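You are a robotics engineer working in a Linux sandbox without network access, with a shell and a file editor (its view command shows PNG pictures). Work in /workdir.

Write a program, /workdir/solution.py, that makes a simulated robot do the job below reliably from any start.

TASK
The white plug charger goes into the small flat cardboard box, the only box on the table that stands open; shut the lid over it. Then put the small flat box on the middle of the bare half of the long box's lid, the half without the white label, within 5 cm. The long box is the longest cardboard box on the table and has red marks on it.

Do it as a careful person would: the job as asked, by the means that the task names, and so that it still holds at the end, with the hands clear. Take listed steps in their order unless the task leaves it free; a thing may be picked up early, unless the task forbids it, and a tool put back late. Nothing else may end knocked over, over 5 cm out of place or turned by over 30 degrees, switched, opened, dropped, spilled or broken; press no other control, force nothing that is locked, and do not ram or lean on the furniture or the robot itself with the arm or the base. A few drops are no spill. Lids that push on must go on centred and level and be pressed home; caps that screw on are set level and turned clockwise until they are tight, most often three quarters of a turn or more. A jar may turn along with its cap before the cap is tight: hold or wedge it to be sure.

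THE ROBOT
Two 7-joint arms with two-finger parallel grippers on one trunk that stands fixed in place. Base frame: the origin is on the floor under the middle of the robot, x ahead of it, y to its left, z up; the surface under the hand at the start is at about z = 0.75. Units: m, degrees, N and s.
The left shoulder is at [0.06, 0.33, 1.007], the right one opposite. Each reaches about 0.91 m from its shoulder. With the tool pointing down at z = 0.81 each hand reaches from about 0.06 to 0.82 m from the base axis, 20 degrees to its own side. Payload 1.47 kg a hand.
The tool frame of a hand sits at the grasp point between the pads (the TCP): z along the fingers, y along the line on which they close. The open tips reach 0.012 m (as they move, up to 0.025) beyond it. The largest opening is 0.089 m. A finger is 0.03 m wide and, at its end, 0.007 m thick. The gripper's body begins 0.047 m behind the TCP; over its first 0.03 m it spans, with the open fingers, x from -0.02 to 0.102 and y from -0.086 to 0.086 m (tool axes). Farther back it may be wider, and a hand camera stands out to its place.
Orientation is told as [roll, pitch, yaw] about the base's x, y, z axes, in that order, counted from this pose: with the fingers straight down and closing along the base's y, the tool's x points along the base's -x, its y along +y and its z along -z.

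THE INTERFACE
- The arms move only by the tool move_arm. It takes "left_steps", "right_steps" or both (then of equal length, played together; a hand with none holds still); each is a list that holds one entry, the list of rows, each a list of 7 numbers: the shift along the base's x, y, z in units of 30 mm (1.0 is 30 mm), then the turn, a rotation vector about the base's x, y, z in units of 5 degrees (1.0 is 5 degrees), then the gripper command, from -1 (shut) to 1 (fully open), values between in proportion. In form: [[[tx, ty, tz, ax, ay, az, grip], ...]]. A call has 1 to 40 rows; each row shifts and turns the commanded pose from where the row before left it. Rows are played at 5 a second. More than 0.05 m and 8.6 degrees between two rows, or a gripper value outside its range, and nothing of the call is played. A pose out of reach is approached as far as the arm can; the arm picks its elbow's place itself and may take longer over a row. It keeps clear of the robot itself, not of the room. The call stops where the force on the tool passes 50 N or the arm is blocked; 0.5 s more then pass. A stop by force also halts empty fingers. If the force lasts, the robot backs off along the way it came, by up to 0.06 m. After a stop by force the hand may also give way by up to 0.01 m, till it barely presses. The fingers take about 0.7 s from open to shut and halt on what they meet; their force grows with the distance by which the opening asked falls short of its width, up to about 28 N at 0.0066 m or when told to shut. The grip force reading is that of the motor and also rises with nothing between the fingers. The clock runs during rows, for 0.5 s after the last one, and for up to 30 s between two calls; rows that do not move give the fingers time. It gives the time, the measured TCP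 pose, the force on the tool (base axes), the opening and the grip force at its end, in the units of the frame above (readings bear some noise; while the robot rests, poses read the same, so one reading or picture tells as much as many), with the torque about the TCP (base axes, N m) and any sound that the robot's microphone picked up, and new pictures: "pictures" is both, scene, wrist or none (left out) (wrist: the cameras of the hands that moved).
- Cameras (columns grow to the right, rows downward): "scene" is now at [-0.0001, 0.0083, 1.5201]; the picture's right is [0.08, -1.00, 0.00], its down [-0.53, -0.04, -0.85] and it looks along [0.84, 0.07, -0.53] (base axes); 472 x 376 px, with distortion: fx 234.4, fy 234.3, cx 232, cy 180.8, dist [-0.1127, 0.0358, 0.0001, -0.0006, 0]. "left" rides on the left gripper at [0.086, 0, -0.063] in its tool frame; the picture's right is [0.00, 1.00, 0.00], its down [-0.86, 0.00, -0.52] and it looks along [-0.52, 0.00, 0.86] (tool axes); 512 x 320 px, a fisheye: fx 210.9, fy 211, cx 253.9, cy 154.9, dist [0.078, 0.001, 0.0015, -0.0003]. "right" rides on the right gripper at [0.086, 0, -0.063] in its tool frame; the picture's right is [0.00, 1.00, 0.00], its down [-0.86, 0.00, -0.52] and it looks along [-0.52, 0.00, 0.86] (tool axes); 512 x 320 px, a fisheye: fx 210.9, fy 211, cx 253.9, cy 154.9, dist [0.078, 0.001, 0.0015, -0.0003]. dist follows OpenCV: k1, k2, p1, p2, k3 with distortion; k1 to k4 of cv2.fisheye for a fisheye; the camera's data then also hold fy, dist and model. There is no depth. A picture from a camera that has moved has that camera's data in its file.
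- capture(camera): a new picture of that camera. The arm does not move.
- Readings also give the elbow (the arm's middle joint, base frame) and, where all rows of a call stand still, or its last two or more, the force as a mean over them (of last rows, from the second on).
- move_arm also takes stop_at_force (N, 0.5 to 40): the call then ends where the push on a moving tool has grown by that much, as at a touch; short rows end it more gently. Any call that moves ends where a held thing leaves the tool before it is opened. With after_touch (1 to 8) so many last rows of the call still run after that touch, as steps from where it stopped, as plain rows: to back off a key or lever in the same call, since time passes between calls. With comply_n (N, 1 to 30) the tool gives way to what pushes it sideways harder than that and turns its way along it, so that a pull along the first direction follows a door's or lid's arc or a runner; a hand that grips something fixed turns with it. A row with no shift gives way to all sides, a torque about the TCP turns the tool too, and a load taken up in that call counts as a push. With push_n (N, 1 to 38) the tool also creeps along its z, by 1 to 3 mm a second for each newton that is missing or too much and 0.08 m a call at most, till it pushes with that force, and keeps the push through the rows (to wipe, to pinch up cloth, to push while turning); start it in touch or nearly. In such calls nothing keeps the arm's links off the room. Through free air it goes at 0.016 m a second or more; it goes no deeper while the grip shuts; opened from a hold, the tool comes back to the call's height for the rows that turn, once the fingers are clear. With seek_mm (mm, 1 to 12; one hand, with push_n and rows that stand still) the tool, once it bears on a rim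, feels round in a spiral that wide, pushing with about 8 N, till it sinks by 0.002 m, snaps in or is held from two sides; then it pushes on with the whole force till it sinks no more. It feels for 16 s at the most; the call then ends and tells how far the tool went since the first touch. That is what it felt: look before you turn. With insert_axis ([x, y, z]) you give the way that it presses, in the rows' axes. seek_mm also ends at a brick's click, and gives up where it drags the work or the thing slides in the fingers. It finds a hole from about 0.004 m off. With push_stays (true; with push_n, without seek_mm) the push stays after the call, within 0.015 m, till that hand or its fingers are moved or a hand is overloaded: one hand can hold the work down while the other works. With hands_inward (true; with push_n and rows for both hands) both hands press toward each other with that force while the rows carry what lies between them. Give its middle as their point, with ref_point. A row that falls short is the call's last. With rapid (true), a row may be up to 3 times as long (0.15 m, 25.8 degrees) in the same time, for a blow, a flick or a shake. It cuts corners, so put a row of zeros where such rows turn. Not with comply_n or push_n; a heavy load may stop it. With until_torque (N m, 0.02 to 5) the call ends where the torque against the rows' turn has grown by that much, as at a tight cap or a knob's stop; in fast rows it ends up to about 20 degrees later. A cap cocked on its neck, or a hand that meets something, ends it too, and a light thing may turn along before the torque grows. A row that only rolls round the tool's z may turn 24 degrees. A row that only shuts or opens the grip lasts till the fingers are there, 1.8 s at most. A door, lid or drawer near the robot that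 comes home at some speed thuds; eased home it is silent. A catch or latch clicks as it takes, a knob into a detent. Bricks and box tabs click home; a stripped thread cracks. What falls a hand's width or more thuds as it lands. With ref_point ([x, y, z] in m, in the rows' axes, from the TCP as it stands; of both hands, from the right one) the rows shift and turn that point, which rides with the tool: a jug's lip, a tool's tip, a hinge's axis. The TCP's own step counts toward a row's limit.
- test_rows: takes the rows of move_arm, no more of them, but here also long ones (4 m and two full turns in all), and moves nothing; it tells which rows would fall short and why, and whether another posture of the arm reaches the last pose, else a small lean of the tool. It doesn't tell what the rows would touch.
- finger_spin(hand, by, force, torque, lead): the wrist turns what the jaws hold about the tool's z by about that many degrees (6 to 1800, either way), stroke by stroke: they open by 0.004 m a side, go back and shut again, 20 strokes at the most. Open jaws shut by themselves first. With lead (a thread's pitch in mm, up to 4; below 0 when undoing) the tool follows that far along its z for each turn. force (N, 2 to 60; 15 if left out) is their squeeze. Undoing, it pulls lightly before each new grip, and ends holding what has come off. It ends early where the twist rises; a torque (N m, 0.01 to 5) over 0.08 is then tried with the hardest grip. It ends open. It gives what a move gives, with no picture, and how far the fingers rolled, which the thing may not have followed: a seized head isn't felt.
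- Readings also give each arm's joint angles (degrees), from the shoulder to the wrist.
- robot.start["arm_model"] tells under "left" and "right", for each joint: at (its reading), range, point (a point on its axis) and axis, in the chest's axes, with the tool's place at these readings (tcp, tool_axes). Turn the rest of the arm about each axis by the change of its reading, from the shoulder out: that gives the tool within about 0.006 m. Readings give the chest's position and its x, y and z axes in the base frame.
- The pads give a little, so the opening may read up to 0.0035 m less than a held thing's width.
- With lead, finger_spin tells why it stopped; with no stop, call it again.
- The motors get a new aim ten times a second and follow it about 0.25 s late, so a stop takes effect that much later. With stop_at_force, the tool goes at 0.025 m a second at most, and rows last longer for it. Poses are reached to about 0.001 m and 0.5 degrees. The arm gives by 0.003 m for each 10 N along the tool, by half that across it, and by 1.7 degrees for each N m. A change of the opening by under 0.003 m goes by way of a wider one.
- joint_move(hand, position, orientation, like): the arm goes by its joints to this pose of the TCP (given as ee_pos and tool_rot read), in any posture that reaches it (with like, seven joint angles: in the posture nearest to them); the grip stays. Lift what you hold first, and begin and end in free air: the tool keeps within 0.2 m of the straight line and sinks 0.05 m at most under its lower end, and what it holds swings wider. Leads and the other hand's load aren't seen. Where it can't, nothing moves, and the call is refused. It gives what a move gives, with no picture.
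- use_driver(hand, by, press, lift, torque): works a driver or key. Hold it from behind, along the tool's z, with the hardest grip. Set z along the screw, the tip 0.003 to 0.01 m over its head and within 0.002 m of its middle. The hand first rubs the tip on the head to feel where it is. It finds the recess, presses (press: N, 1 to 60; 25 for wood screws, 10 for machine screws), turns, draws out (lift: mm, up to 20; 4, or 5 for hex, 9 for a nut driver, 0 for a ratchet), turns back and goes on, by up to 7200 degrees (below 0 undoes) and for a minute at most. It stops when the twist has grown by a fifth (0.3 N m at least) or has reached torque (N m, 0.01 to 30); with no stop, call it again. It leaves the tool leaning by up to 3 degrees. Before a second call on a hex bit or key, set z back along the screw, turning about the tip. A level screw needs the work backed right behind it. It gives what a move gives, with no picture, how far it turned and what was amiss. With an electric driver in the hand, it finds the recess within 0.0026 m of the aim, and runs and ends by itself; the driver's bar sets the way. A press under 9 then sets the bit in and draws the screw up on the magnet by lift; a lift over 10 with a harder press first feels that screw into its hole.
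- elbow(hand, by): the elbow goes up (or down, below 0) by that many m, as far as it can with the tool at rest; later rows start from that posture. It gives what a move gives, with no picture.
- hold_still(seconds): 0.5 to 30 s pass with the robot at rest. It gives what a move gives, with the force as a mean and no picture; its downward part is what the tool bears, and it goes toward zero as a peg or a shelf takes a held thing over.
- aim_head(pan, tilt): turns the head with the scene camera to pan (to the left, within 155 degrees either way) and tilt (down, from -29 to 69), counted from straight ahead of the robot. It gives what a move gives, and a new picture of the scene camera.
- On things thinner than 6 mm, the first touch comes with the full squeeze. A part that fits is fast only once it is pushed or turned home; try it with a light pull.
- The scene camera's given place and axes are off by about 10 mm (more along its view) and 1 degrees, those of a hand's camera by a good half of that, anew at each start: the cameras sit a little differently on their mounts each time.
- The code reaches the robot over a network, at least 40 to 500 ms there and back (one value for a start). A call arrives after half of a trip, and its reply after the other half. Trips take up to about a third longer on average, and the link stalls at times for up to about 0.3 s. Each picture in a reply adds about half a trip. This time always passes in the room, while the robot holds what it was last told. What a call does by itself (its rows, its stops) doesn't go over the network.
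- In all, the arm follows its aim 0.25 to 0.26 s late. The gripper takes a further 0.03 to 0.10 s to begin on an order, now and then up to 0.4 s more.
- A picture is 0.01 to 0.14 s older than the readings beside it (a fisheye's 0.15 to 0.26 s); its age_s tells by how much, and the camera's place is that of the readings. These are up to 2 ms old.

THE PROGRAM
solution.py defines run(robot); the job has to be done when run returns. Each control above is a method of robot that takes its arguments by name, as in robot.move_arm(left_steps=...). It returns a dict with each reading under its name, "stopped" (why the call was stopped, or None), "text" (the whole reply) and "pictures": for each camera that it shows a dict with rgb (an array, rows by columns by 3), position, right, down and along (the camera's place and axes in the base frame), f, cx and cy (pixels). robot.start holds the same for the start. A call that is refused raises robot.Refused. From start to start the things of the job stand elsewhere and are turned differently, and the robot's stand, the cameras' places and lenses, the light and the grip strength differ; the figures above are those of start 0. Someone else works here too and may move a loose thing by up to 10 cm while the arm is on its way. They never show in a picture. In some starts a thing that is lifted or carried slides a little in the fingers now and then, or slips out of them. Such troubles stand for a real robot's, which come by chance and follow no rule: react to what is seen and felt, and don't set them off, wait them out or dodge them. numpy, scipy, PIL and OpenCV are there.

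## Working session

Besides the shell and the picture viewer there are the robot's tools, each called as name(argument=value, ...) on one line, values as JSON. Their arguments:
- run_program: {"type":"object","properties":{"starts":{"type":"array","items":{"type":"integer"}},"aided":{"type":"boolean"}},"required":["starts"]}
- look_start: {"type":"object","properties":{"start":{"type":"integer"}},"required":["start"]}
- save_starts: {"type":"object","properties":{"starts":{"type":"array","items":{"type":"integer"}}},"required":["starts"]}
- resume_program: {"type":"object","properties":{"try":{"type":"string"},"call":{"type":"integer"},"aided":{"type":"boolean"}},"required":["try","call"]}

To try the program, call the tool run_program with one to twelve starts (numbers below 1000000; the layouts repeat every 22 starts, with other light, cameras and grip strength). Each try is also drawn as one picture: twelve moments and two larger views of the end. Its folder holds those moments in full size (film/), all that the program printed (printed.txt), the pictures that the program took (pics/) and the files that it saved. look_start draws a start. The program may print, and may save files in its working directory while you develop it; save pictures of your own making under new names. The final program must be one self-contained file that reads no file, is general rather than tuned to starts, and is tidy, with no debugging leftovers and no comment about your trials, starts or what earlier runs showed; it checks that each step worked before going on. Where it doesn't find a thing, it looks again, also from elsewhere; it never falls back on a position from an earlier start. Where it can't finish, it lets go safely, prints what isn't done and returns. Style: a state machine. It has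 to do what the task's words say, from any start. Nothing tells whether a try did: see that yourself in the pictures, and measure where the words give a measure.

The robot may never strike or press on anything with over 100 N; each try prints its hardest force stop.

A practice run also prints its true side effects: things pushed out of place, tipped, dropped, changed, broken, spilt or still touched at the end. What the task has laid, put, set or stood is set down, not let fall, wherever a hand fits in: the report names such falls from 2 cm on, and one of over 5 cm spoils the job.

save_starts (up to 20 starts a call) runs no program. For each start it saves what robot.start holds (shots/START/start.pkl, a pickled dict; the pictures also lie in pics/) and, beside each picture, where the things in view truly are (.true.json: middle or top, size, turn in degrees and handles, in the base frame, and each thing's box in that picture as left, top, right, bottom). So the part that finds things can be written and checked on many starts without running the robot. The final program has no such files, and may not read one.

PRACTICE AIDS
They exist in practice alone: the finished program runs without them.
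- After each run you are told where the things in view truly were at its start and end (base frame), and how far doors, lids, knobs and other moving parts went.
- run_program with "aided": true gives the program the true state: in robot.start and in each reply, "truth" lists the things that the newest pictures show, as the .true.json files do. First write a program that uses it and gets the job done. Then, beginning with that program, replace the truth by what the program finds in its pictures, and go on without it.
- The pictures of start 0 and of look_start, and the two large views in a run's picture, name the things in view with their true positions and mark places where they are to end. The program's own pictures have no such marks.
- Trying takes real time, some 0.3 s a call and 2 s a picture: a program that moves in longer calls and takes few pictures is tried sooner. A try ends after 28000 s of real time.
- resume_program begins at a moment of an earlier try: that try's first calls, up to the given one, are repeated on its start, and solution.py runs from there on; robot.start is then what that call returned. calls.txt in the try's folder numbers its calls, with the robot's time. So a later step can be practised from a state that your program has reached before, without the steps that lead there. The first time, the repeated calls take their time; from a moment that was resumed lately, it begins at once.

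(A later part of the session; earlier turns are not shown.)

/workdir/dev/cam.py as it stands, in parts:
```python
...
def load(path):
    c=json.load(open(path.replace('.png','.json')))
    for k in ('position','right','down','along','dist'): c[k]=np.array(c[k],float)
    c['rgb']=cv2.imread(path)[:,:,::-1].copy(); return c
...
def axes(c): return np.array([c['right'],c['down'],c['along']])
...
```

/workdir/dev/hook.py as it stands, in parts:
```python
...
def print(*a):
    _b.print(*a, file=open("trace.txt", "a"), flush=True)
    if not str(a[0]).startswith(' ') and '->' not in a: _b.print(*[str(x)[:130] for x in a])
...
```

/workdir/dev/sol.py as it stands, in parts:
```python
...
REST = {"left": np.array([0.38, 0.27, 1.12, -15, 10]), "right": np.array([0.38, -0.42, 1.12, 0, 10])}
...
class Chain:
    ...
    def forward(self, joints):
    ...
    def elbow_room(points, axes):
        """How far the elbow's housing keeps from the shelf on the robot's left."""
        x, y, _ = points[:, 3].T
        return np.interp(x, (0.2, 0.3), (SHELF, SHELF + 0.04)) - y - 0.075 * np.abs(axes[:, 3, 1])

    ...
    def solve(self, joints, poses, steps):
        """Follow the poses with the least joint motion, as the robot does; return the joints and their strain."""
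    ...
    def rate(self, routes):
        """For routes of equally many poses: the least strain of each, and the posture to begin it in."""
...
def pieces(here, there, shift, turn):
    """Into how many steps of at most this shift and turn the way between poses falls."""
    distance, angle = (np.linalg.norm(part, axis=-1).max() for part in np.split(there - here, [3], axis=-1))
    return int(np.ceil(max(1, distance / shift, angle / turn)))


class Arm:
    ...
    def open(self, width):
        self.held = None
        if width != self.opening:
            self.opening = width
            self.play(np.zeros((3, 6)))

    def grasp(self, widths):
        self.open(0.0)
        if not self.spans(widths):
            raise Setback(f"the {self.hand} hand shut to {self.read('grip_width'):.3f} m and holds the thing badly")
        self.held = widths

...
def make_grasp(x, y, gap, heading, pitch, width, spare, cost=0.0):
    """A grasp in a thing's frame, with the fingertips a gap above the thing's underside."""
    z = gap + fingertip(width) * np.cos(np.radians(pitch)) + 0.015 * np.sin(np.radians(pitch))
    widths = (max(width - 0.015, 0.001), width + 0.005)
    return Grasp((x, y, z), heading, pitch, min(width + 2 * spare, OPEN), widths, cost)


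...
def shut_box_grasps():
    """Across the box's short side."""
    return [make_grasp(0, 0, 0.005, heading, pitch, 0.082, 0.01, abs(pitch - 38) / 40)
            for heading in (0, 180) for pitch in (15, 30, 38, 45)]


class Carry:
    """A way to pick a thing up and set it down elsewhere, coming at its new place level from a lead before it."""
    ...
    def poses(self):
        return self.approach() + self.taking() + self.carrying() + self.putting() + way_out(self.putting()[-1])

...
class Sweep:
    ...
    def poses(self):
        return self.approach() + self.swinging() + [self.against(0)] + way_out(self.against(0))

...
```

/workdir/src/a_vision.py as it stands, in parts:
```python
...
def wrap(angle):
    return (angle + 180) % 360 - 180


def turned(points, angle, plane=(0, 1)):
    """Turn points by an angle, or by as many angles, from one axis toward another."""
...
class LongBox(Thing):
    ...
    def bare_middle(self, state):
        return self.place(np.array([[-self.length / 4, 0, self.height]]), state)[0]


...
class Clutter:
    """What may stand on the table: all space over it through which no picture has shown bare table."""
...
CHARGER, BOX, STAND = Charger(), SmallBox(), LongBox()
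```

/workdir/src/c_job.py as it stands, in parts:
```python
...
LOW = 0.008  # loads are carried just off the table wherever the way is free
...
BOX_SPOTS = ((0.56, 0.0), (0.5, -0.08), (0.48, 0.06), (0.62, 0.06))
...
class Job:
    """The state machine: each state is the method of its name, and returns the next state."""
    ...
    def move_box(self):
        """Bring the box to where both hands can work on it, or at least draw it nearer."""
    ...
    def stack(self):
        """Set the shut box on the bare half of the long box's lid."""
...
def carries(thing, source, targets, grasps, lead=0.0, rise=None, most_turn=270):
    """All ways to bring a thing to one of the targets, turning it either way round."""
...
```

run_program(starts=[11,12,13,14,15,16])

```text
start 11: the program ran to its end; ended at 321 s after 121 calls; force stops 0; side effects: none; picture: runs/028_start11/film.png
truly, at the start (base frame, m): plug charger middle [0.769, -0.332, 0.762], turned -142.0 degrees; small flat box top [0.568, 0.07, 0.753], turned 90.0 degrees; small flat box lid middle [0.525, 0.07, 0.828], turned to 95.0 degrees (shut 0.0, open 170.0); small flat box middle [0.568, 0.07, 0.767], turned 90.0 degrees; bare front half of the long box lid top [0.831, 0.213, 0.831], turned -95.0 degrees; packing tape roll middle [0.7, -0.541, 0.774], turned -90.0 degrees; free end of the packing tape roll middle [0.681, -0.482, 0.774], turned to 0.0 degrees (shut -10.0, open 178.0); free end of the full spare tape roll middle [0.374, 0.589, 0.984], turned to 0.0 degrees (shut -10.0, open 178.0)
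truly, at the end (base frame, m): small flat box top [0.837, 0.212, 0.834], turned -6.0 degrees; small flat box lid middle [0.837, 0.209, 0.865], turned to 0.0 degrees (shut 0.0, open 170.0); small flat box middle [0.837, 0.212, 0.848], turned -6.0 degrees; bare front half of the long box lid top [0.831, 0.213, 0.831], turned -95.0 degrees; free end of the full spare tape roll middle [0.374, 0.589, 0.984], turned to 0.0 degrees (shut -10.0, open 178.0); full spare tape roll middle [0.36, 0.65, 0.984], turned -90.0 degrees
truly, parts that move: small flat box lid turns from 0 (shut) to 170 (open) degrees: 95 at the start, -0 to 95.5 on the way, 0 at the end; free end of the packing tape roll turns from -10 (shut) to 178 (open) degrees: 0 at the start, 0 to 0 on the way, 0 at the end; free end of the full spare tape roll turns from -10 (shut) to 178 (open) degrees: 0 at the start, 0 to 0 on the way, 0 at the end; flat adapter box lid turns from 0 (shut) to 170 (open) degrees: -0 at the start, -0 to -0 on the way, -0 at the end; gashed adapter box lid turns from 0 (shut) to 170 (open) degrees: -0 at the start, -0 to -0 on the way, -0 at the end; long box lid turns from 0 (shut) to 170 (open) degrees: -0 at the start, -0 to -0 on the way, -0 at the end; small carton back long flap turns from 0 (shut) to 170 (open) degrees: 0 at the start, 0 to 0 on the way, 0 at the end; small carton front long flap turns from 0 (shut) to 170 (open) degrees: -0 at the start, -0 to -0 on the way, -0 at the end
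MOVE_BOX: the small box has moved
The job is done.

start 12: the program ran to its end; ended at 286 s after 114 calls; force stops 0; side effects: none; picture: runs/028_start12/film.png
truly, at the start (base frame, m): plug charger middle [0.641, -0.105, 0.762], turned 67.0 degrees; small flat box lid middle [0.547, -0.261, 0.828], turned to 95.0 degrees (shut 0.0, open 170.0); small flat box middle [0.59, -0.26, 0.767], turned 92.0 degrees; bare front half of the long box lid top [0.881, 0.163, 0.831], turned -95.0 degrees; free end of the packing tape roll middle [0.625, -0.441, 0.774], turned to 0.0 degrees (shut -10.0, open 178.0); packing tape roll middle [0.644, -0.5, 0.774], turned -90.0 degrees
truly, at the end (base frame, m): small flat box top [0.889, 0.161, 0.834], turned -5.0 degrees; small flat box lid middle [0.888, 0.158, 0.865], turned to 0.0 degrees (shut 0.0, open 170.0); small flat box middle [0.889, 0.161, 0.848], turned -5.0 degrees; bare front half of the long box lid top [0.882, 0.163, 0.831], turned -95.0 degrees; free end of the full spare tape roll middle [0.424, 0.539, 0.984], turned to 0.0 degrees (shut -10.0, open 178.0); full spare tape roll middle [0.41, 0.6, 0.984], turned -90.0 degrees; twelve volt two amp adapter box lid middle [0.2, 0.614, 1.008], turned to -0.0 degrees (shut 0.0, open 170.0); twelve volt two amp adapter box middle [0.2, 0.61, 0.984], turned -87.0 degrees; free end of the packing tape roll middle [0.625, -0.441, 0.774], turned to 0.0 degrees (shut -10.0, open 178.0); packing tape roll middle [0.644, -0.5, 0.774], turned -90.0 degrees
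truly, parts that move: small flat box lid turns from 0 (shut) to 170 (open) degrees: 95 at the start, -0 to 95 on the way, 0 at the end; free end of the packing tape roll turns from -10 (shut) to 178 (open) degrees: 0 at the start, 0 to 0 on the way, 0 at the end; free end of the full spare tape roll turns from -10 (shut) to 178 (open) degrees: 0 at the start, 0 to 0 on the way, 0 at the end; twelve volt two amp adapter box lid turns from 0 (shut) to 170 (open) degrees: -0 at the start, -0 to -0 on the way, -0 at the end; gashed adapter box lid turns from 0 (shut) to 170 (open) degrees: -0 at the start, -0 to -0 on the way, -0 at the end; flat adapter box lid turns from 0 (shut) to 170 (open) degrees: -0 at the start, -0 to -0 on the way, -0 at the end; long box lid turns from 0 (shut) to 170 (open) degrees: -0 at the start, -0 to -0 on the way, -0 at the end; small carton left end flap turns from 0 (shut) to 170 (open) degrees: 0 at the start, 0 to 0 on the way, 0 at the end
MOVE_BOX: the small box has moved
The job is done.

start 13: the program ran to its end; ended at 222 s after 98 calls; force stops 0; side effects: none; picture: runs/028_start13/film.png
truly, at the start (base frame, m): plug charger middle [0.751, -0.203, 0.762], turned 170.0 degrees; small flat box top [0.596, -0.096, 0.753], turned -96.0 degrees; small flat box lid middle [0.638, -0.101, 0.828], turned to 95.0 degrees (shut 0.0, open 170.0); small flat box middle [0.596, -0.096, 0.767], turned -96.0 degrees; bare front half of the long box lid top [0.881, 0.163, 0.831], turned -95.0 degrees; free end of the full spare tape roll middle [0.424, 0.539, 0.984], turned to 0.0 degrees (shut -10.0, open 178.0)
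truly, at the end (base frame, m): small flat box top [0.886, 0.162, 0.834], turned -5.0 degrees; small flat box lid middle [0.886, 0.159, 0.865], turned to -0.0 degrees (shut 0.0, open 170.0); small flat box middle [0.886, 0.162, 0.848], turned -5.0 degrees; bare front half of the long box lid top [0.881, 0.163, 0.831], turned -95.0 degrees; free end of the full spare tape roll middle [0.424, 0.539, 0.984], turned to 0.0 degrees (shut -10.0, open 178.0); full spare tape roll middle [0.41, 0.6, 0.984], turned -90.0 degrees; twelve volt two amp adapter box lid middle [0.2, 0.614, 1.008], turned to -0.0 degrees (shut 0.0, open 170.0); twelve volt two amp adapter box middle [0.2, 0.61, 0.984], turned -87.0 degrees
truly, parts that move: small flat box lid turns from 0 (shut) to 170 (open) degrees: 95 at the start, -0 to 95 on the way, -0 at the end; free end of the full spare tape roll turns from -10 (shut) to 178 (open) degrees: 0 at the start, 0 to 0 on the way, 0 at the end; twelve volt two amp adapter box lid turns from 0 (shut) to 170 (open) degrees: -0 at the start, -0 to -0 on the way, -0 at the end; gashed adapter box lid turns from 0 (shut) to 170 (open) degrees: -0 at the start, -0 to -0 on the way, -0 at the end; flat adapter box lid turns from 0 (shut) to 170 (open) degrees: -0 at the start, -0 to -0 on the way, -0 at the end; free end of the packing tape roll turns from -10 (shut) to 178 (open) degrees: 0 at the start, 0 to 0 on the way, 0 at the end; long box lid turns from 0 (shut) to 170 (open) degrees: -0 at the start, -0 to -0 on the way, -0 at the end; small carton left end flap turns from 0 (shut) to 170 (open) degrees: 0 at the start, 0 to 0 on the way, 0 at the end
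The job is done.

start 14: the program ran to its end; ended at 569 s after 174 calls; force stops 0; side effects: none; picture: runs/028_start14/film.png
truly, at the start (base frame, m): plug charger middle [0.558, -0.025, 0.762], turned -92.0 degrees; small flat box top [0.571, 0.19, 0.753], turned -5.0 degrees; small flat box lid middle [0.575, 0.232, 0.828], turned to 95.0 degrees (shut 0.0, open 170.0); small flat box middle [0.571, 0.19, 0.767], turned -5.0 degrees; bare front half of the long box lid top [0.881, 0.163, 0.831], turned -95.0 degrees; free end of the full spare tape roll middle [0.424, 0.54, 0.984], turned to 0.0 degrees (shut -10.0, open 178.0); full spare tape roll middle [0.41, 0.6, 0.984], turned -90.0 degrees; twelve volt two amp adapter box lid middle [0.2, 0.614, 1.008], turned to -0.0 degrees (shut 0.0, open 170.0); twelve volt two amp adapter box middle [0.2, 0.61, 0.984], turned -87.0 degrees; free end of the packing tape roll middle [0.731, -0.339, 0.774], turned to 0.0 degrees (shut -10.0, open 178.0)
truly, at the end (base frame, m): small flat box top [0.573, 0.189, 0.753], turned -5.0 degrees; small flat box lid middle [0.572, 0.186, 0.784], turned to -0.0 degrees (shut 0.0, open 170.0); small flat box middle [0.573, 0.189, 0.767], turned -5.0 degrees; bare front half of the long box lid top [0.881, 0.163, 0.831], turned -95.0 degrees; free end of the full spare tape roll middle [0.424, 0.54, 0.984], turned to 0.0 degrees (shut -10.0, open 178.0); full spare tape roll middle [0.41, 0.6, 0.984], turned -90.0 degrees; twelve volt two amp adapter box lid middle [0.2, 0.614, 1.008], turned to -0.0 degrees (shut 0.0, open 170.0); twelve volt two amp adapter box middle [0.2, 0.61, 0.984], turned -87.0 degrees
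truly, parts that move: small flat box lid turns from 0 (shut) to 170 (open) degrees: 95 at the start, -0 to 95 on the way, -0 at the end; free end of the full spare tape roll turns from -10 (shut) to 178 (open) degrees: 0 at the start, 0 to 0 on the way, 0 at the end; twelve volt two amp adapter box lid turns from 0 (shut) to 170 (open) degrees: -0 at the start, -0 to -0 on the way, -0 at the end; free end of the packing tape roll turns from -10 (shut) to 178 (open) degrees: 0 at the start, 0 to 0 on the way, 0 at the end; long box lid turns from 0 (shut) to 170 (open) degrees: -0 at the start, -0 to -0 on the way, -0 at the end; gashed adapter box lid turns from 0 (shut) to 170 (open) degrees: -0 at the start, -0 to -0 on the way, -0 at the end; flat adapter box lid turns from 0 (shut) to 170 (open) degrees: -0 at the start, -0 to -0 on the way, -0 at the end; small carton back long flap turns from 0 (shut) to 170 (open) degrees: 0 at the start, 0 to 0 on the way, 0 at the end
MOVE_BOX: the right arm refused to move: it found no way there; nothing moved
MOVE_BOX: the right arm refused to move: it found no way there; nothing moved
MOVE_BOX: the right arm refused to move: it found no way there; nothing moved
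MOVE_BOX: the right arm refused to move: it found no way there; nothing moved
MOVE_BOX: the right arm refused to move: it found no way there; nothing moved
MOVE_BOX: the right arm refused to move: it found no way there; nothing moved
MOVE_BOX: the right arm refused to move: it found no way there; nothing moved
MOVE_BOX: the right arm refused to move: it found no way there; nothing moved
MOVE_BOX: the right arm refused to move: it found no way there; nothing moved
MOVE_BOX: the right arm refused to move: it found no way there; nothing moved
MOVE_BOX: the right arm refused to move: it found no way there; nothing moved
MOVE_BOX: the right arm refused to move: it found no way there; nothing moved
MOVE_BOX: the right arm refused to move: it found no way there; nothing moved
MOVE_BOX: the right arm refused to move: it found no way there; nothing moved
MOVE_BOX: the right arm refused to move: it found no way there; nothing moved
MOVE_BOX: the right arm refused to move: it found no way there; nothing moved
Not done: the small box is not on the long box.

start 15: the program ran to its end; ended at 1037 s after 388 calls; force stops 0; side effects: none; picture: runs/028_start15/film.png
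truly, at the start (base frame, m): plug charger middle [0.681, -0.378, 0.762], turned 77.0 degrees; small flat box top [0.737, -0.148, 0.753], turned 1.0 degrees; small flat box lid middle [0.736, -0.106, 0.828], turned to 95.0 degrees (shut 0.0, open 170.0); small flat box middle [0.737, -0.148, 0.767], turned 1.0 degrees; bare front half of the long box lid top [0.931, 0.163, 0.831], turned -95.0 degrees; free end of the packing tape roll middle [0.781, -0.561, 0.774], turned to 0.0 degrees (shut -10.0, open 178.0)
truly, at the end (base frame, m): small flat box top [0.562, 0.001, 0.753], turned 0.0 degrees; small flat box lid middle [0.562, -0.002, 0.784], turned to 0.0 degrees (shut 0.0, open 170.0); small flat box middle [0.562, 0.001, 0.767], turned 0.0 degrees; bare front half of the long box lid top [0.931, 0.163, 0.831], turned -95.0 degrees
truly, parts that move: small flat box lid turns from 0 (shut) to 170 (open) degrees: 95 at the start, -0 to 95 on the way, 0 at the end; free end of the packing tape roll turns from -10 (shut) to 178 (open) degrees: 0 at the start, 0 to 0 on the way, 0 at the end; free end of the full spare tape roll turns from -10 (shut) to 178 (open) degrees: 0 at the start, 0 to 0 on the way, 0 at the end; twelve volt two amp adapter box lid turns from 0 (shut) to 170 (open) degrees: -0 at the start, -0 to -0 on the way, -0 at the end; gashed adapter box lid turns from 0 (shut) to 170 (open) degrees: -0 at the start, -0 to -0 on the way, -0 at the end; flat adapter box lid turns from 0 (shut) to 170 (open) degrees: -0 at the start, -0 to -0 on the way, -0 at the end; long box lid turns from 0 (shut) to 170 (open) degrees: -0 at the start, -0 to -0 on the way, -0 at the end; small carton left end flap turns from 0 (shut) to 170 (open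) degrees: 0 at the start, 0 to 0 on the way, 0 at the end
Not done: the small box is not on the long box.

start 16: the program ran to its end; ended at 166 s after 73 calls; force stops 0; side effects: none; picture: runs/028_start16/film.png
truly, at the start (base frame, m): plug charger middle [0.534, -0.26, 0.762], turned -102.0 degrees; small flat box top [0.64, 0.126, 0.753], turned -94.0 degrees; small flat box lid middle [0.682, 0.123, 0.828], turned to 95.0 degrees (shut 0.0, open 170.0); small flat box middle [0.64, 0.126, 0.767], turned -94.0 degrees; bare front half of the long box lid top [0.881, 0.163, 0.831], turned -95.0 degrees; free end of the full spare tape roll middle [0.424, 0.539, 0.984], turned to 0.0 degrees (shut -10.0, open 178.0); full spare tape roll middle [0.41, 0.6, 0.984], turned -90.0 degrees; twelve volt two amp adapter box lid middle [0.2, 0.614, 1.008], turned to -0.0 degrees (shut 0.0, open 170.0); twelve volt two amp adapter box middle [0.2, 0.61, 0.984], turned -87.0 degrees; free end of the packing tape roll middle [0.731, -0.361, 0.774], turned to 0.0 degrees (shut -10.0, open 178.0)
truly, at the end (base frame, m): small flat box top [0.886, 0.163, 0.834], turned -5.0 degrees; small flat box lid middle [0.886, 0.16, 0.865], turned to 0.0 degrees (shut 0.0, open 170.0); small flat box middle [0.886, 0.163, 0.848], turned -5.0 degrees; bare front half of the long box lid top [0.881, 0.163, 0.831], turned -95.0 degrees; free end of the full spare tape roll middle [0.424, 0.539, 0.984], turned to 0.0 degrees (shut -10.0, open 178.0); full spare tape roll middle [0.41, 0.6, 0.984], turned -90.0 degrees; twelve volt two amp adapter box lid middle [0.2, 0.614, 1.008], turned to -0.0 degrees (shut 0.0, open 170.0); twelve volt two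 amp adapter box middle [0.2, 0.61, 0.984], turned -87.0 degrees
truly, parts that move: small flat box lid turns from 0 (shut) to 170 (open) degrees: 95 at the start, -0 to 95 on the way, 0 at the end; free end of the full spare tape roll turns from -10 (shut) to 178 (open) degrees: 0 at the start, 0 to 0 on the way, 0 at the end; twelve volt two amp adapter box lid turns from 0 (shut) to 170 (open) degrees: -0 at the start, -0 to -0 on the way, -0 at the end; free end of the packing tape roll turns from -10 (shut) to 178 (open) degrees: 0 at the start, 0 to 0 on the way, 0 at the end; long box lid turns from 0 (shut) to 170 (open) degrees: -0 at the start, -0 to -0 on the way, -0 at the end; flat adapter box lid turns from 0 (shut) to 170 (open) degrees: -0 at the start, -0 to -0 on the way, -0 at the end; gashed adapter box lid turns from 0 (shut) to 170 (open) degrees: -0 at the start, -0 to -0 on the way, -0 at the end; small carton left end flap turns from 0 (shut) to 170 (open) degrees: 0 at the start, 0 to 0 on the way, 0 at the end
The job is done.
```

View /workdir/runs/028_start14/film.png

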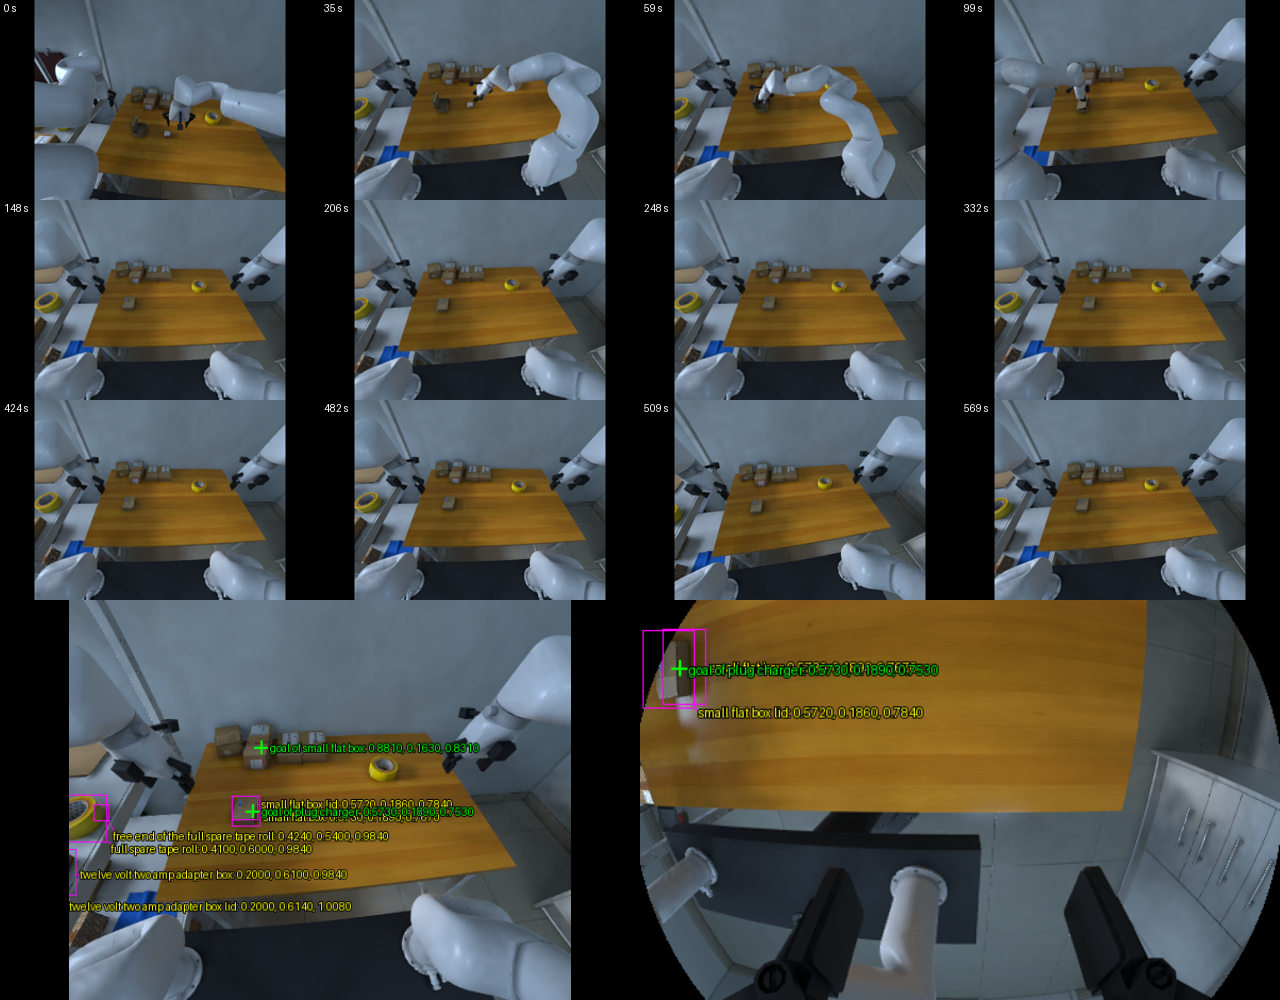

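View /workdir/runs/028_start15/film.png

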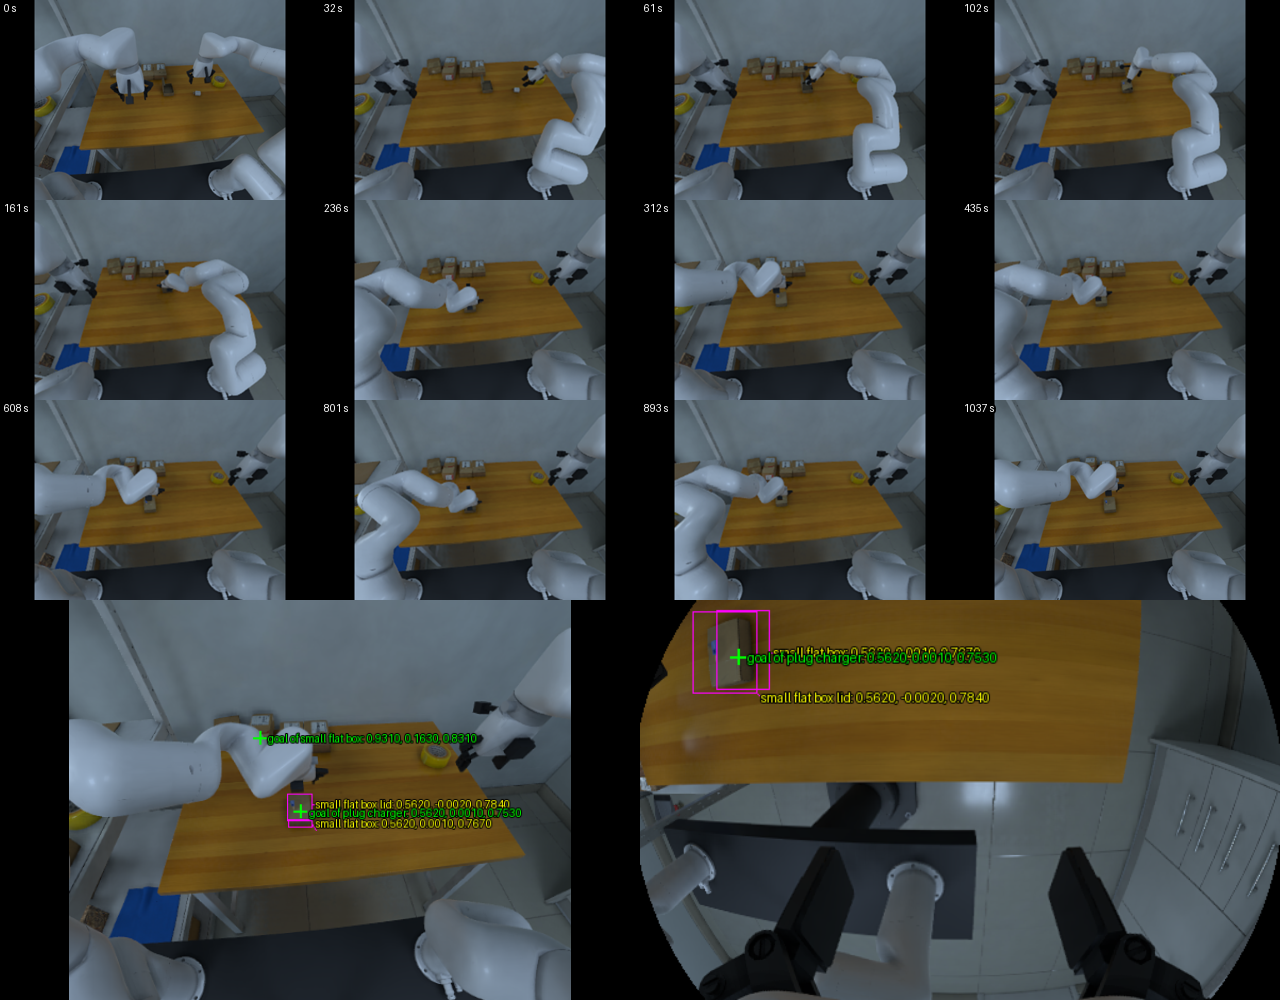

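```bash
cd /workdir; ls runs/028_start14 runs/028_start14/pics | head -70; cut -c1-220 runs/028_start14/calls.txt | sed -n 40,90p; cat dev/tcover.py
```

```text
runs/028_start14:
calls.txt
film
film.png
pics
printed.txt
solution.py

runs/028_start14/pics:
000_left.json
000_left.png
000_right.json
000_right.png
000_scene.json
000_scene.png
004_scene.json
004_scene.png
007_right.json
007_right.png
010_right.json
010_right.png
013_right.json
013_right.png
016_right.json
016_right.png
019_right.json
019_right.png
029_right.json
029_right.png
031_right.json
031_right.png
041_right.json
041_right.png
046_left.json
046_left.png
063_left.json
063_left.png
067_left.json
067_left.png
072_scene.json
072_scene.png
075_right.json
075_right.png
080_left.json
080_left.png
084_scene.json
084_scene.png
086_right.json
086_right.png
090_left.json
090_left.png
094_scene.json
094_scene.png
096_right.json
096_right.png
100_left.json
100_left.png
104_scene.json
104_scene.png
106_right.json
106_right.png
110_left.json
110_left.png
114_scene.json
114_scene.png
116_right.json
116_right.png
120_left.json
120_left.png
123_scene.json
40 95.0 s move_arm
41 97.0 s move_arm
42 99.2 s move_arm
43 101.0 s move_arm
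44 104.5 s move_arm
45 106.1 s move_arm
46 107.9 s move_arm
47 108.8 s move_arm
48 115.5 s joint_move
49 117.3 s move_arm
50 118.2 s move_arm
51 129.0 s joint_move
52 131.2 s move_arm
53 132.3 s aim_head
54 136.6 s joint_move
55 138.7 s move_arm
56 139.7 s move_arm
57 147.9 s joint_move
58 150.5 s joint_move
59 151.5 s move_arm
60 163.3 s joint_move
61 164.5 s aim_head
62 168.0 s joint_move
63 169.0 s move_arm
64 176.7 s joint_move
65 179.3 s joint_move
66 180.2 s move_arm
67 190.8 s joint_move
68 192.0 s aim_head
69 195.8 s joint_move
70 196.8 s move_arm
71 205.7 s joint_move
72 208.2 s joint_move
73 209.2 s move_arm
74 220.1 s joint_move
75 221.3 s aim_head
76 225.5 s joint_move
77 227.2 s move_arm
78 234.5 s joint_move
79 237.1 s joint_move
80 238.0 s move_arm
81 248.2 s joint_move
82 249.4 s aim_head
83 252.8 s joint_move
84 253.8 s move_arm
85 261.7 s joint_move
86 265.0 s joint_move
87 266.8 s move_arm
88 276.4 s joint_move
89 277.6 s aim_head
90 281.9 s joint_move
import sys,time,pickle; sys.path.insert(0,'/workdir/dev')
from sol import *
np.set_printoptions(precision=2,suppress=True,linewidth=200)
class Rb: start=pickle.load(open('/workdir/shots/0/start.pkl','rb'))
LAY=[(.729,-.095,85,.839,-.347,135,.77,-.61),(.544,.089,4,.725,-.1,180,.75,-.434),(.655,-.026,5,.572,-.284,113,.76,-.48),(.55,.13,87,.729,-.067,79,.76,-.39),(.511,-.07,96,.51,-.353,-155,.6,-.49),(.541,-.142,178,.708,-.26,124,.74,-.365),(.475,-.111,2,.761,-.251,97,.75,-.42),(.648,.096,179,.602,-.331,14,.9,-.46),(.537,-.16,-95,.702,-.464,-29,.69,-.61),(.51,-.07,0,.547,-.366,51,.63,-.52),(.523,-.204,-90,.804,-.285,57,.75,-.63)]
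def world(seed):
    rng=np.random.default_rng(seed); dx,dy=rng.choice([0,-.05]),rng.choice([0,.05])
    if seed<11: l=LAY[seed]; dx,dy=(0,0) if seed<2 else (-.05,.05)
    else:
        while True:
            l=(rng.uniform(.45,.74+dx),rng.uniform(-.25,.17),rng.integers(4)*90+rng.uniform(-12,12),rng.uniform(.47,.87),rng.uniform(-.52,-.03),rng.uniform(-180,180),rng.uniform(.55,.95),rng.uniform(-.65,-.35))
            if np.hypot(l[0]-l[3],l[1]-l[4])>.14 and np.hypot(l[6]-l[3],l[7]-l[4])>.11 and np.hypot(l[6]-l[0],l[7]-l[1])>.16 and (l[3]<.78+dx or l[4]<-.23+dy): break
    job=Job(Rb); c=job.clutter=Clutter(); c.count[:]=0; P=np.dstack([c.x,c.y])
    for x,y,sx,sy,yaw,h in ((.937,.012,.114,.192,-92,6),(.935,-.105,.114,.192,-92,6),(.999,.314,.153,.121,11,8),(.946,.157,.101,.254,-95,8)):
        q=np.abs(turned(P-(x+dx,y+dy),-yaw)); c.count[(q<(sx/2+.004,sy/2+.004)).all(-1)]=h
    c.count[np.hypot(c.x-l[6],c.y-l[7])<.064]=7
    job.known={BOX:np.array([l[0],l[1],.75,l[2],95]),CHARGER:np.array([l[3],l[4],.75,l[5],0])}
    return job,np.array([.946+dx,.157+dy,.75,-5,0]),l
if __name__=='__main__':
  for seed in range(int(sys.argv[1]),int(sys.argv[2])):
    job,stand,l=world(seed); out=[seed]; t=time.time()
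    def carry(plan,receiver=None):
        w=plan.option; job.known[w.thing]=w.target.copy(); job.active=plan.arm
        out.append('%s h%d p%d l%d b%d'%(plan.arm.hand[0],w.grasp.heading,w.grasp.pitch,w.lift*1000,w.bow*100))
    job.set_down=carry; job.look_round=lambda *a:out.append('ROUND'); job.pick_up=job.haul=job.look=lambda *a:None; job.confirm=lambda *a:np.zeros(5); STAND.in_place=lambda *a:True
    def step(n):
        out.append('|'+n[:5]); job.visits[State[n.upper()]]+=1; return getattr(job,n)()
    try:
        for k in range(6):
            s=step('pack')
            if s is State.FIND_BOX: break
            step(s.name.lower())
        else: raise Setback('loop')
        p=job.plan(BOX,[Sweep(job.known[BOX],h,q) for h in range(0,360,30) for q in (0,15,30)]); out.append('|%s'%(p and '%s%d/%d'%(p.arm.hand[0],p.option.heading,p.option.pitch),))
        job.closed=True; job.known[BOX][4]=0; job.known[STAND]=stand
        for k in range(3):
            s=step('stack')
            if s is State.CHECK: break
            step(s.name.lower())
        else: raise Setback('loop')
    except Setback as e: out.append('FAIL '+str(e)+str(np.array(l)))
    print(*out,'%.0fs'%(time.time()-t),flush=True)
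```

```bash
cd /workdir/dev; cat > t14.py <<'E'
from tcover import *
import tcover
def mk(box,dx,dy):
    job=Job(Rb); c=job.clutter=Clutter(); c.count[:]=0; P=np.dstack([c.x,c.y])
    for x,y,sx,sy,yaw,h in ((.937,.012,.114,.192,-92,6),(.935,-.105,.114,.192,-92,6),(.999,.314,.153,.121,11,8),(.946,.157,.101,.254,-95,8)):
        q=np.abs(turned(P-(x+dx,y+dy),-yaw)); c.count[(q<(sx/2+.004,sy/2+.004)).all(-1)]=h
    job.known={BOX:np.array([*box[:2],.75,box[2],0]),STAND:np.array([.946+dx,.157+dy,.75,-5,0])}
    job.packed=job.closed=True
    return job
if __name__=='__main__':
  for box,dx,dy in (((.573,.189,-5),0,0),((.56,0,0),.05,0)):
    job=mk(box,dx,dy); stand=job.known[STAND]
    targets = [np.r_[STAND.bare_middle(stand), stand[3] + yaw, 0] for yaw in range(0, 360, 90)]
    opts=[o for o in carries(BOX, job.known[BOX], targets, shut_box_grasps(), lead=0.16, rise=0.042) if o.lift==LOW and o.bow==0 and o.grasp.heading==0 and abs(o.target[3])<10]
    for o in opts:
        for arm in job.arms:
            P=np.array(o.poses())
            print(arm.hand,o.grasp.pitch,'route',arm.chain.rate(P[None])[0],'each',arm.chain.rate(P[:,None])[0])
    if dx==0:
        job.pick_up=lambda p:print(p.arm.hand,np.degrees(p.joints),p.option.poses()[0],p.option.grasp,p.option.target); job.set_down=lambda p:None
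        job.move_box()
E
OMP_NUM_THREADS=1 python3 t14.py; python3 -c "
import pickle,numpy as np
s=pickle.load(open('/workdir/shots/0/start.pkl','rb'));print(s['arm_model']['left']['range'],s['arm_model']['right']['range']);print(np.round(s['arm_model']['left']['point'],3))"
```

```text
left 15 route [inf] each [0.17 0.04 0.01 0.01 0.01 0.01 0.   0.   0.    inf  inf  inf  inf]
right 15 route [inf] each [0.01 0.01 0.04 0.04 0.1  0.09  inf  inf  inf  inf  inf  inf  inf]
left 30 route [inf] each [0.31 0.38 0.12 0.12 0.05 0.06 0.03 0.01 0.01  inf  inf 0.04 0.45]
right 30 route [inf] each [0.06 0.07 0.07 0.07 0.09 0.08 0.45  inf  inf  inf  inf  inf  inf]
left 38 route [inf] each [0.68 0.33 0.16 0.16 0.06 0.07 0.04 0.03 0.03 0.24 0.3  0.01 0.01]
right 38 route [inf] each [0.11 0.13 0.13 0.13 0.15 0.14 0.29  inf  inf  inf  inf  inf  inf]
left 45 route [inf] each [0.94 0.44 0.09 0.09 0.04 0.05 0.03 0.03 0.08 0.05 0.13 0.02 0.01]
right 45 route [inf] each [0.17 0.2  0.19 0.19 0.22 0.21 0.31  inf  inf  inf  inf  inf  inf]
right [ 68.77  32.38 -13.6   84.19 -34.57  51.03  82.4 ] [ 0.5   0.2   0.96 -5.   38.  ] Grasp(offset=(0, 0, np.float64(0.02540293660341462)), heading=0, pitch=38, opening=0.089, widths=(0.067, 0.08700000000000001), cost=0.0, tilt=0) [0.62 0.06 0.75 0.   0.  ]
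left 15 route [inf] each [0.02 0.03 0.02 0.02 0.02 0.02 0.01 0.01 0.    inf  inf  inf  inf]
right 15 route [inf] each [0.01 0.02 0.02 0.02 0.02 0.02 0.07  inf  inf  inf  inf  inf  inf]
left 30 route [inf] each [0.09 0.14 0.15 0.15 0.19 0.18 0.07 0.01 0.01  inf  inf  inf  inf]
right 30 route [inf] each [0.08 0.16 0.15 0.15 0.19 0.18 0.07  inf  inf  inf  inf  inf  inf]
left 38 route [inf] each [0.17 0.32 0.36 0.36 0.37 0.38 0.15 0.02 0.01  inf  inf 0.34  inf]
right 38 route [inf] each [0.16 0.3  0.34 0.34 0.37 0.38 0.14  inf  inf  inf  inf  inf  inf]
left 45 route [inf] each [0.27 0.46 0.56 0.56 0.44 0.46 0.17 0.03 0.03  inf  inf 0.01 0.01]
right 45 route [inf] each [0.27 0.46 0.53 0.53 0.48 0.49 0.25  inf  inf  inf  inf  inf  inf]
[[-175.0, 175.0], [-116.0, 118.0], [-175.0, 175.0], [-3.0, 181.0], [-175.0, 175.0], [-95.0, 178.0], [-175.0, 175.0]] [[-175.0, 175.0], [-116.0, 118.0], [-175.0, 175.0], [-3.0, 181.0], [-175.0, 175.0], [-95.0, 178.0], [-175.0, 175.0]]
[[0.06  0.33  0.   ]
 [0.06  0.33  0.   ]
 [0.095 0.327 0.291]
 [0.14  0.302 0.285]
 [0.448 0.134 0.262]
 [0.448 0.134 0.262]
 [0.514 0.096 0.166]]
```

```bash
cd /workdir/dev; cat > t14b.py <<'E'
from t14 import *
job=mk((.573,.189,-5),0,0); stand=job.known[STAND]; ch=job.arms[0].chain
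targets = [np.r_[STAND.bare_middle(stand), stand[3] + yaw, 0] for yaw in (0,)]
for o in [o for o in carries(BOX, job.known[BOX], targets, shut_box_grasps(), lead=0.16, rise=0.042) if o.lift==LOW and o.bow==0 and o.grasp.heading==0 and o.grasp.pitch in(45,)]:
    P=np.array(o.poses())
    swing = np.array([-50, -25, 0, 25, 50]); off=P[0,:2]-ch.points[0,:2]; b=np.degrees(np.arctan2(off[1],off[0])); side=ch.axes[0,2]
    seeds=np.stack(np.broadcast_arrays(side*(b-swing),25,side*swing,100,0,60,.8*wrap(b-P[0,3])),-1)
    J,s=ch.solve(np.radians(seeds),np.repeat(P[:1],5,0),25)
    for k,(h,t) in enumerate(zip(P,P[1:])):
        for p in np.linspace(h,t,1+pieces(h,t,.06,15))[1:]: J,s=ch.solve(J,np.repeat(p[None],5,0),3)
        pos,_,pts,ax=ch.forward(J)
        print(k+1,t,'strain',s,'room',ch.elbow_room(pts,ax),'ez',pts[:,3,2],'bend',np.degrees(J[:,3]).round(),'wz',pts[:,5,2])
# stretch vs bend
for bend in (45,35,30,25,20,15,10,5):
    J=np.radians([[0,25,0,bend,0,60,0]]); _,_,pts,_=ch.forward(J); print(bend,np.linalg.norm(pts[0,5]-pts[0,0]).round(4)*1000)
E
OMP_NUM_THREADS=1 python3 t14b.py
```

```text
1 [ 0.53  0.19  0.86 -5.   45.  ] strain [ inf  inf 2.59 1.45 1.82] room [-0.02  0.1   0.14  0.01  0.04] ez [1.25 1.28 1.27 1.29 1.29] bend [146. 155. 154. 136. 134.] wz [0.99 0.98 0.99 1.07 1.08]
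2 [ 0.57  0.19  0.82 -5.   45.  ] strain [ inf 3.45 2.86 1.34  inf] room [-0.    0.13  0.17  0.02  0.08] ez [1.21 1.25 1.23 1.27 1.27] bend [137. 146. 145. 127. 124.] wz [0.96 0.95 0.96 1.04 1.05]
3 [ 0.57  0.19  0.82 -5.   45.  ] strain [ inf 3.45 2.86 1.34  inf] room [-0.    0.13  0.17  0.02  0.08] ez [1.21 1.25 1.23 1.27 1.27] bend [137. 146. 145. 127. 124.] wz [0.96 0.95 0.96 1.04 1.05]
4 [ 0.57  0.19  0.78 -5.   45.  ] strain [1.31 3.64 3.07 1.52  inf] room [0.01 0.17 0.2  0.03 0.09] ez [1.18 1.21 1.19 1.26 1.25] bend [136. 143. 143. 127. 124.] wz [0.91 0.91 0.92 1.   1.  ]
5 [ 0.57  0.19  0.78 -5.   45.  ] strain [1.41 3.61 3.03 1.47  inf] room [0.   0.16 0.19 0.03 0.09] ez [1.18 1.22 1.2  1.26 1.25] bend [136. 144. 143. 127. 124.] wz [0.92 0.91 0.92 1.01 1.01]
6 [ 0.65  0.18  0.78 -5.   45.  ] strain [0.61 3.86 3.37 1.23  inf] room [0.02 0.16 0.18 0.05 0.12] ez [1.17 1.2  1.19 1.23 1.22] bend [120. 128. 127. 110. 106.] wz [0.93 0.92 0.93 1.   1.01]
7 [ 0.72  0.18  0.78 -5.   45.  ] strain [0.51 4.42 3.97 1.    inf] room [0.06 0.15 0.16 0.09 0.13] ez [1.15 1.18 1.17 1.18 1.17] bend [ 98. 111. 108.  91.  83.] wz [0.94 0.92 0.93 1.   1.01]
8 [ 0.72  0.18  0.9  -5.   45.  ] strain [0.87 5.29 5.98 1.24  inf] room [0.06 0.08 0.07 0.16 0.11] ez [1.2  1.24 1.24 1.19 1.2 ] bend [ 89. 113. 110.  87.  78.] wz [1.09 1.03 1.04 1.11 1.13]
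9 [ 0.88  0.16  0.9  -5.   45.  ] strain [inf inf inf inf inf] room [0.16 0.08 0.07 0.14 0.1 ] ez [1.03 1.12 1.12 1.03 1.01] bend [15. 61. 60. 15.  7.] wz [1.08 1.02 1.03 1.07 1.11]
10 [ 0.88  0.16  0.86 -5.   45.  ] strain [inf inf inf inf inf] room [0.11 0.09 0.07 0.19 0.13] ez [1.05 1.1  1.1  1.04 1.06] bend [38. 60. 59. 38. 30.] wz [1.04 0.98 0.99 1.05 1.08]
11 [ 0.82  0.17  0.92 -5.   45.  ] strain [inf inf inf inf inf] room [0.13 0.08 0.06 0.19 0.14] ez [1.08 1.19 1.19 1.07 1.08] bend [38. 85. 84. 38. 30.] wz [1.11 1.04 1.05 1.12 1.13]
12 [ 0.82  0.17  1.   -5.   45.  ] strain [inf inf inf inf inf] room [0.13 0.06 0.05 0.19 0.15] ez [1.1  1.21 1.21 1.09 1.1 ] bend [38. 82. 81. 38. 30.] wz [1.17 1.12 1.12 1.18 1.18]
45 636.9
35 645.3
30 647.5999999999999
25 648.8000000000001
20 648.7
15 647.3
10 644.8000000000001
5 641.0
```

```bash
cd /workdir/dev; cat > t15.py <<'E'
from t14 import *
for dx,dy in ((0,-.05),(.05,.05),(.05,0),(.05,-.05),(.07,-.05)):
  for spot in BOX_SPOTS[:1]+BOX_SPOTS[3:]:
    job=mk((*spot,0),dx,dy); stand=job.known[STAND]; ch=job.arms[0].chain
    print(dx,dy,spot)
    for pitch in (38,45,50,55,60,65):
        R=[]
        for short in (0,.01,.02,.03,.04,.05):
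            g=make_grasp(0,0,0.005,0,pitch,0.082,0.01)
            t=np.r_[STAND.bare_middle(stand)-(short,0,0), stand[3], 0]
            R.append(Carry(BOX,job.known[BOX],t,g,LOW,0,.16,.042).poses())
        s,J=ch.rate(np.array(R))
        take=np.array(R)[:,4]; j,_=ch.solve(J,take,10); wz=ch.forward(j)[2][:,5,2]
        print('   ',pitch,s,'wrist z',wz[-1].round(3))
E
OMP_NUM_THREADS=1 python3 t15.py
```

```text
0 -0.05 (0.56, 0.0)
    38 [1.22 0.57 0.44 0.45 0.47 0.49] wrist z 0.973
    45 [0.81 0.83 0.84 0.87 0.9  0.93] wrist z 0.983
    50 [1.04 1.07 1.09 1.12 1.14 1.16] wrist z 0.974
    55 [1.26 1.28 1.29 1.31 1.32 1.33] wrist z 0.963
    60 [1.42 1.43 1.44 1.45 1.46 1.47] wrist z 0.95
    65 [1.66 1.67 1.68 1.69 1.7  1.71] wrist z 0.936
0 -0.05 (0.62, 0.06)
    38 [1.18 0.53 0.46 0.46 0.46 0.46] wrist z 0.96
    45 [0.82 0.82 0.84 0.87 0.9  0.93] wrist z 0.981
    50 [1.03 1.05 1.08 1.1  1.12 1.14] wrist z 0.974
    55 [1.23 1.25 1.27 1.28 1.3  1.31] wrist z 0.964
    60 [1.39 1.4  1.41 1.42 1.43 1.45] wrist z 0.952
    65 [1.64 1.66 1.68 1.7  1.73 1.75] wrist z 0.938
0.05 0.05 (0.56, 0.0)
    38 [ inf  inf  inf 1.59 1.59 1.59] wrist z 0.95
    45 [ inf  inf 1.07 0.94 1.08  inf] wrist z 0.942
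    50 [ inf 1.48 1.59 1.68  inf  inf] wrist z 0.922
    55 [inf inf inf inf inf inf] wrist z 0.899
    60 [inf inf inf inf inf inf] wrist z 0.873
    65 [ inf  inf  inf 5.47 4.68 4.2 ] wrist z 0.841
0.05 0.05 (0.62, 0.06)
    38 [ inf  inf  inf 1.34 1.34 1.34] wrist z 0.939
    45 [ inf  inf 1.07 0.96 1.05 1.17] wrist z 0.981
    50 [inf inf inf inf inf inf] wrist z 0.949
    55 [inf inf inf inf inf inf] wrist z 0.907
    60 [inf inf inf inf inf inf] wrist z 0.869
    65 [ inf  inf  inf 5.62 4.91 4.44] wrist z 0.83
0.05 0 (0.56, 0.0)
    38 [ inf  inf  inf  inf 1.07 0.54] wrist z 0.973
    45 [ inf  inf 1.7  1.05 0.87 0.89] wrist z 0.983
    50 [ inf  inf 1.31 1.1  1.14 1.18] wrist z 0.974
    55 [ inf 1.85 1.33 1.36 1.39 1.42] wrist z 0.963
    60 [ inf 1.88  inf  inf  inf 1.73] wrist z 0.95
    65 [ inf 7.34 2.1  2.14 2.18 2.22] wrist z 0.936
0.05 0 (0.62, 0.06)
    38 [ inf  inf  inf  inf 1.02 0.5 ] wrist z 0.96
    45 [ inf  inf 1.66 1.06 0.86 0.88] wrist z 0.981
    50 [ inf  inf 1.25 1.1  1.14 1.17] wrist z 0.974
    55 [ inf 1.75 1.32 1.35 1.37 1.39] wrist z 0.964
    60 [ inf 1.75 1.62 1.66  inf 1.75] wrist z 0.952
    65 [ inf 6.92 5.78 2.23 2.29 2.34] wrist z 0.938
0.05 -0.05 (0.56, 0.0)
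    38 [ inf  inf  inf  inf  inf 1.22] wrist z 0.973
    45 [ inf  inf  inf  inf 0.98 0.81] wrist z 0.983
    50 [ inf  inf  inf 1.6  1.02 1.04] wrist z 0.974
    55 [ inf  inf 2.23 1.43 1.24 1.26] wrist z 0.963
    60 [ inf  inf 2.17 1.51 1.41 1.42] wrist z 0.95
    65 [ inf  inf 5.67 1.82 1.65 1.66] wrist z 0.936
0.05 -0.05 (0.62, 0.06)
    38 [ inf  inf  inf  inf  inf 1.18] wrist z 0.96
    45 [ inf  inf  inf  inf 0.98 0.82] wrist z 0.981
    50 [ inf  inf  inf 1.54 1.01 1.03] wrist z 0.974
    55 [ inf  inf 1.75 1.32 1.21 1.23] wrist z 0.964
    60 [ inf  inf 2.05 1.39 1.38 1.39] wrist z 0.952
    65 [ inf  inf 5.52 1.74 1.61 1.64] wrist z 0.938
0.07 -0.05 (0.56, 0.0)
    38 [inf inf inf inf inf inf] wrist z 0.987
    45 [inf inf inf inf inf inf] wrist z 0.942
    50 [inf inf inf inf inf 1.6] wrist z 0.974
    55 [ inf  inf  inf  inf 2.23 1.43] wrist z 0.963
    60 [ inf  inf  inf  inf 2.17 1.51] wrist z 0.95
    65 [ inf  inf  inf  inf 5.67 1.82] wrist z 0.936
0.07 -0.05 (0.62, 0.06)
    38 [inf inf inf inf inf inf] wrist z 0.983
    45 [inf inf inf inf inf inf] wrist z 0.973
    50 [ inf  inf  inf  inf  inf 1.54] wrist z 0.974
    55 [ inf  inf  inf  inf 1.75 1.32] wrist z 0.964
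    60 [ inf  inf  inf  inf 2.05 1.39] wrist z 0.952
    65 [ inf  inf  inf  inf 5.52 1.74] wrist z 0.938
```

```bash
cd /workdir/dev; cat > tself.py <<'E'
from t14 import *
import glob
job=Job(Rb); CH={a.hand:a.chain for a in job.arms}
def pts(hand,J):
    pos,R,p,_=CH[hand].forward(np.radians(np.array(J,float))[None]); k=np.array([p[0,3],p[0,5],p[0,6],pos[0]])
    return np.vstack([np.linspace(a,b,6) for a,b in zip(k,k[1:])])
def dist(l,r): return np.linalg.norm(pts('left',l)[:,None]-pts('right',r),axis=-1).min()
res=[]
for f in sorted(glob.glob('/workdir/runs/02[0-7]*/log.pkl')):
    log=pickle.load(open(f,'rb'))[0]
    d=[(dist(o['left_joint angles'],o['right_joint angles']),n,name) for n,name,kw,o in log[3:] if 'left_joint angles' in o]
    if d: res.append((round(min(d)[0],3),f.split('/')[3],min(d)[1:]))
for r in sorted(res)[:12]: print(r)
L=np.degrees(CH['left'].rate(REST['left'][None,None])[1][0]); print(L, pts('left',L)[[0,6,12,17]])
R=np.degrees(CH['right'].rate(REST['right'][None,None])[1][0]); print(R, pts('right',R)[[0,6,12,17]])
print('refused',dist(L,[68.77,32.38,-13.6,84.19,-34.57,51.03,82.4]),pts('right',[68.77,32.38,-13.6,84.19,-34.57,51.03,82.4])[[0,6,12,17]])
E
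OMP_NUM_THREADS=1 python3 tself.py
```

```text
(np.float64(0.169), '027_start47', (20, 'joint_move'))
(np.float64(0.178), '027_start29', (12, 'move_arm'))
(np.float64(0.217), '020_start45', (70, 'move_arm'))
(np.float64(0.218), '026_start51', (6, 'joint_move'))
(np.float64(0.234), '027_start44', (91, 'joint_move'))
(np.float64(0.235), '021_start49', (61, 'move_arm'))
(np.float64(0.236), '026_start46', (35, 'move_arm'))
(np.float64(0.246), '024_start67', (80, 'joint_move'))
(np.float64(0.263), '022_start49', (78, 'joint_move'))
(np.float64(0.271), '027_start67', (4, 'joint_move'))
(np.float64(0.273), '023_start45', (27, 'move_arm'))
(np.float64(0.295), '027_start10', (5, 'move_arm'))
[-20.9  -40.3   19.57 126.45  15.99  82.74 -20.39] [[-0.08  0.26  1.26]
 [ 0.26  0.27  1.35]
 [ 0.35  0.28  1.27]
 [ 0.38  0.27  1.12]]
[-16.66 -35.36  -0.77 125.93   2.56  79.89 -17.58] [[-0.06 -0.29  1.28]
 [ 0.27 -0.4   1.35]
 [ 0.35 -0.42  1.27]
 [ 0.38 -0.42  1.12]]
refused 0.08497361944131902 [[ 0.14 -0.15  1.23]
 [ 0.34  0.13  1.15]
 [ 0.41  0.2   1.08]
 [ 0.5   0.2   0.96]]
```

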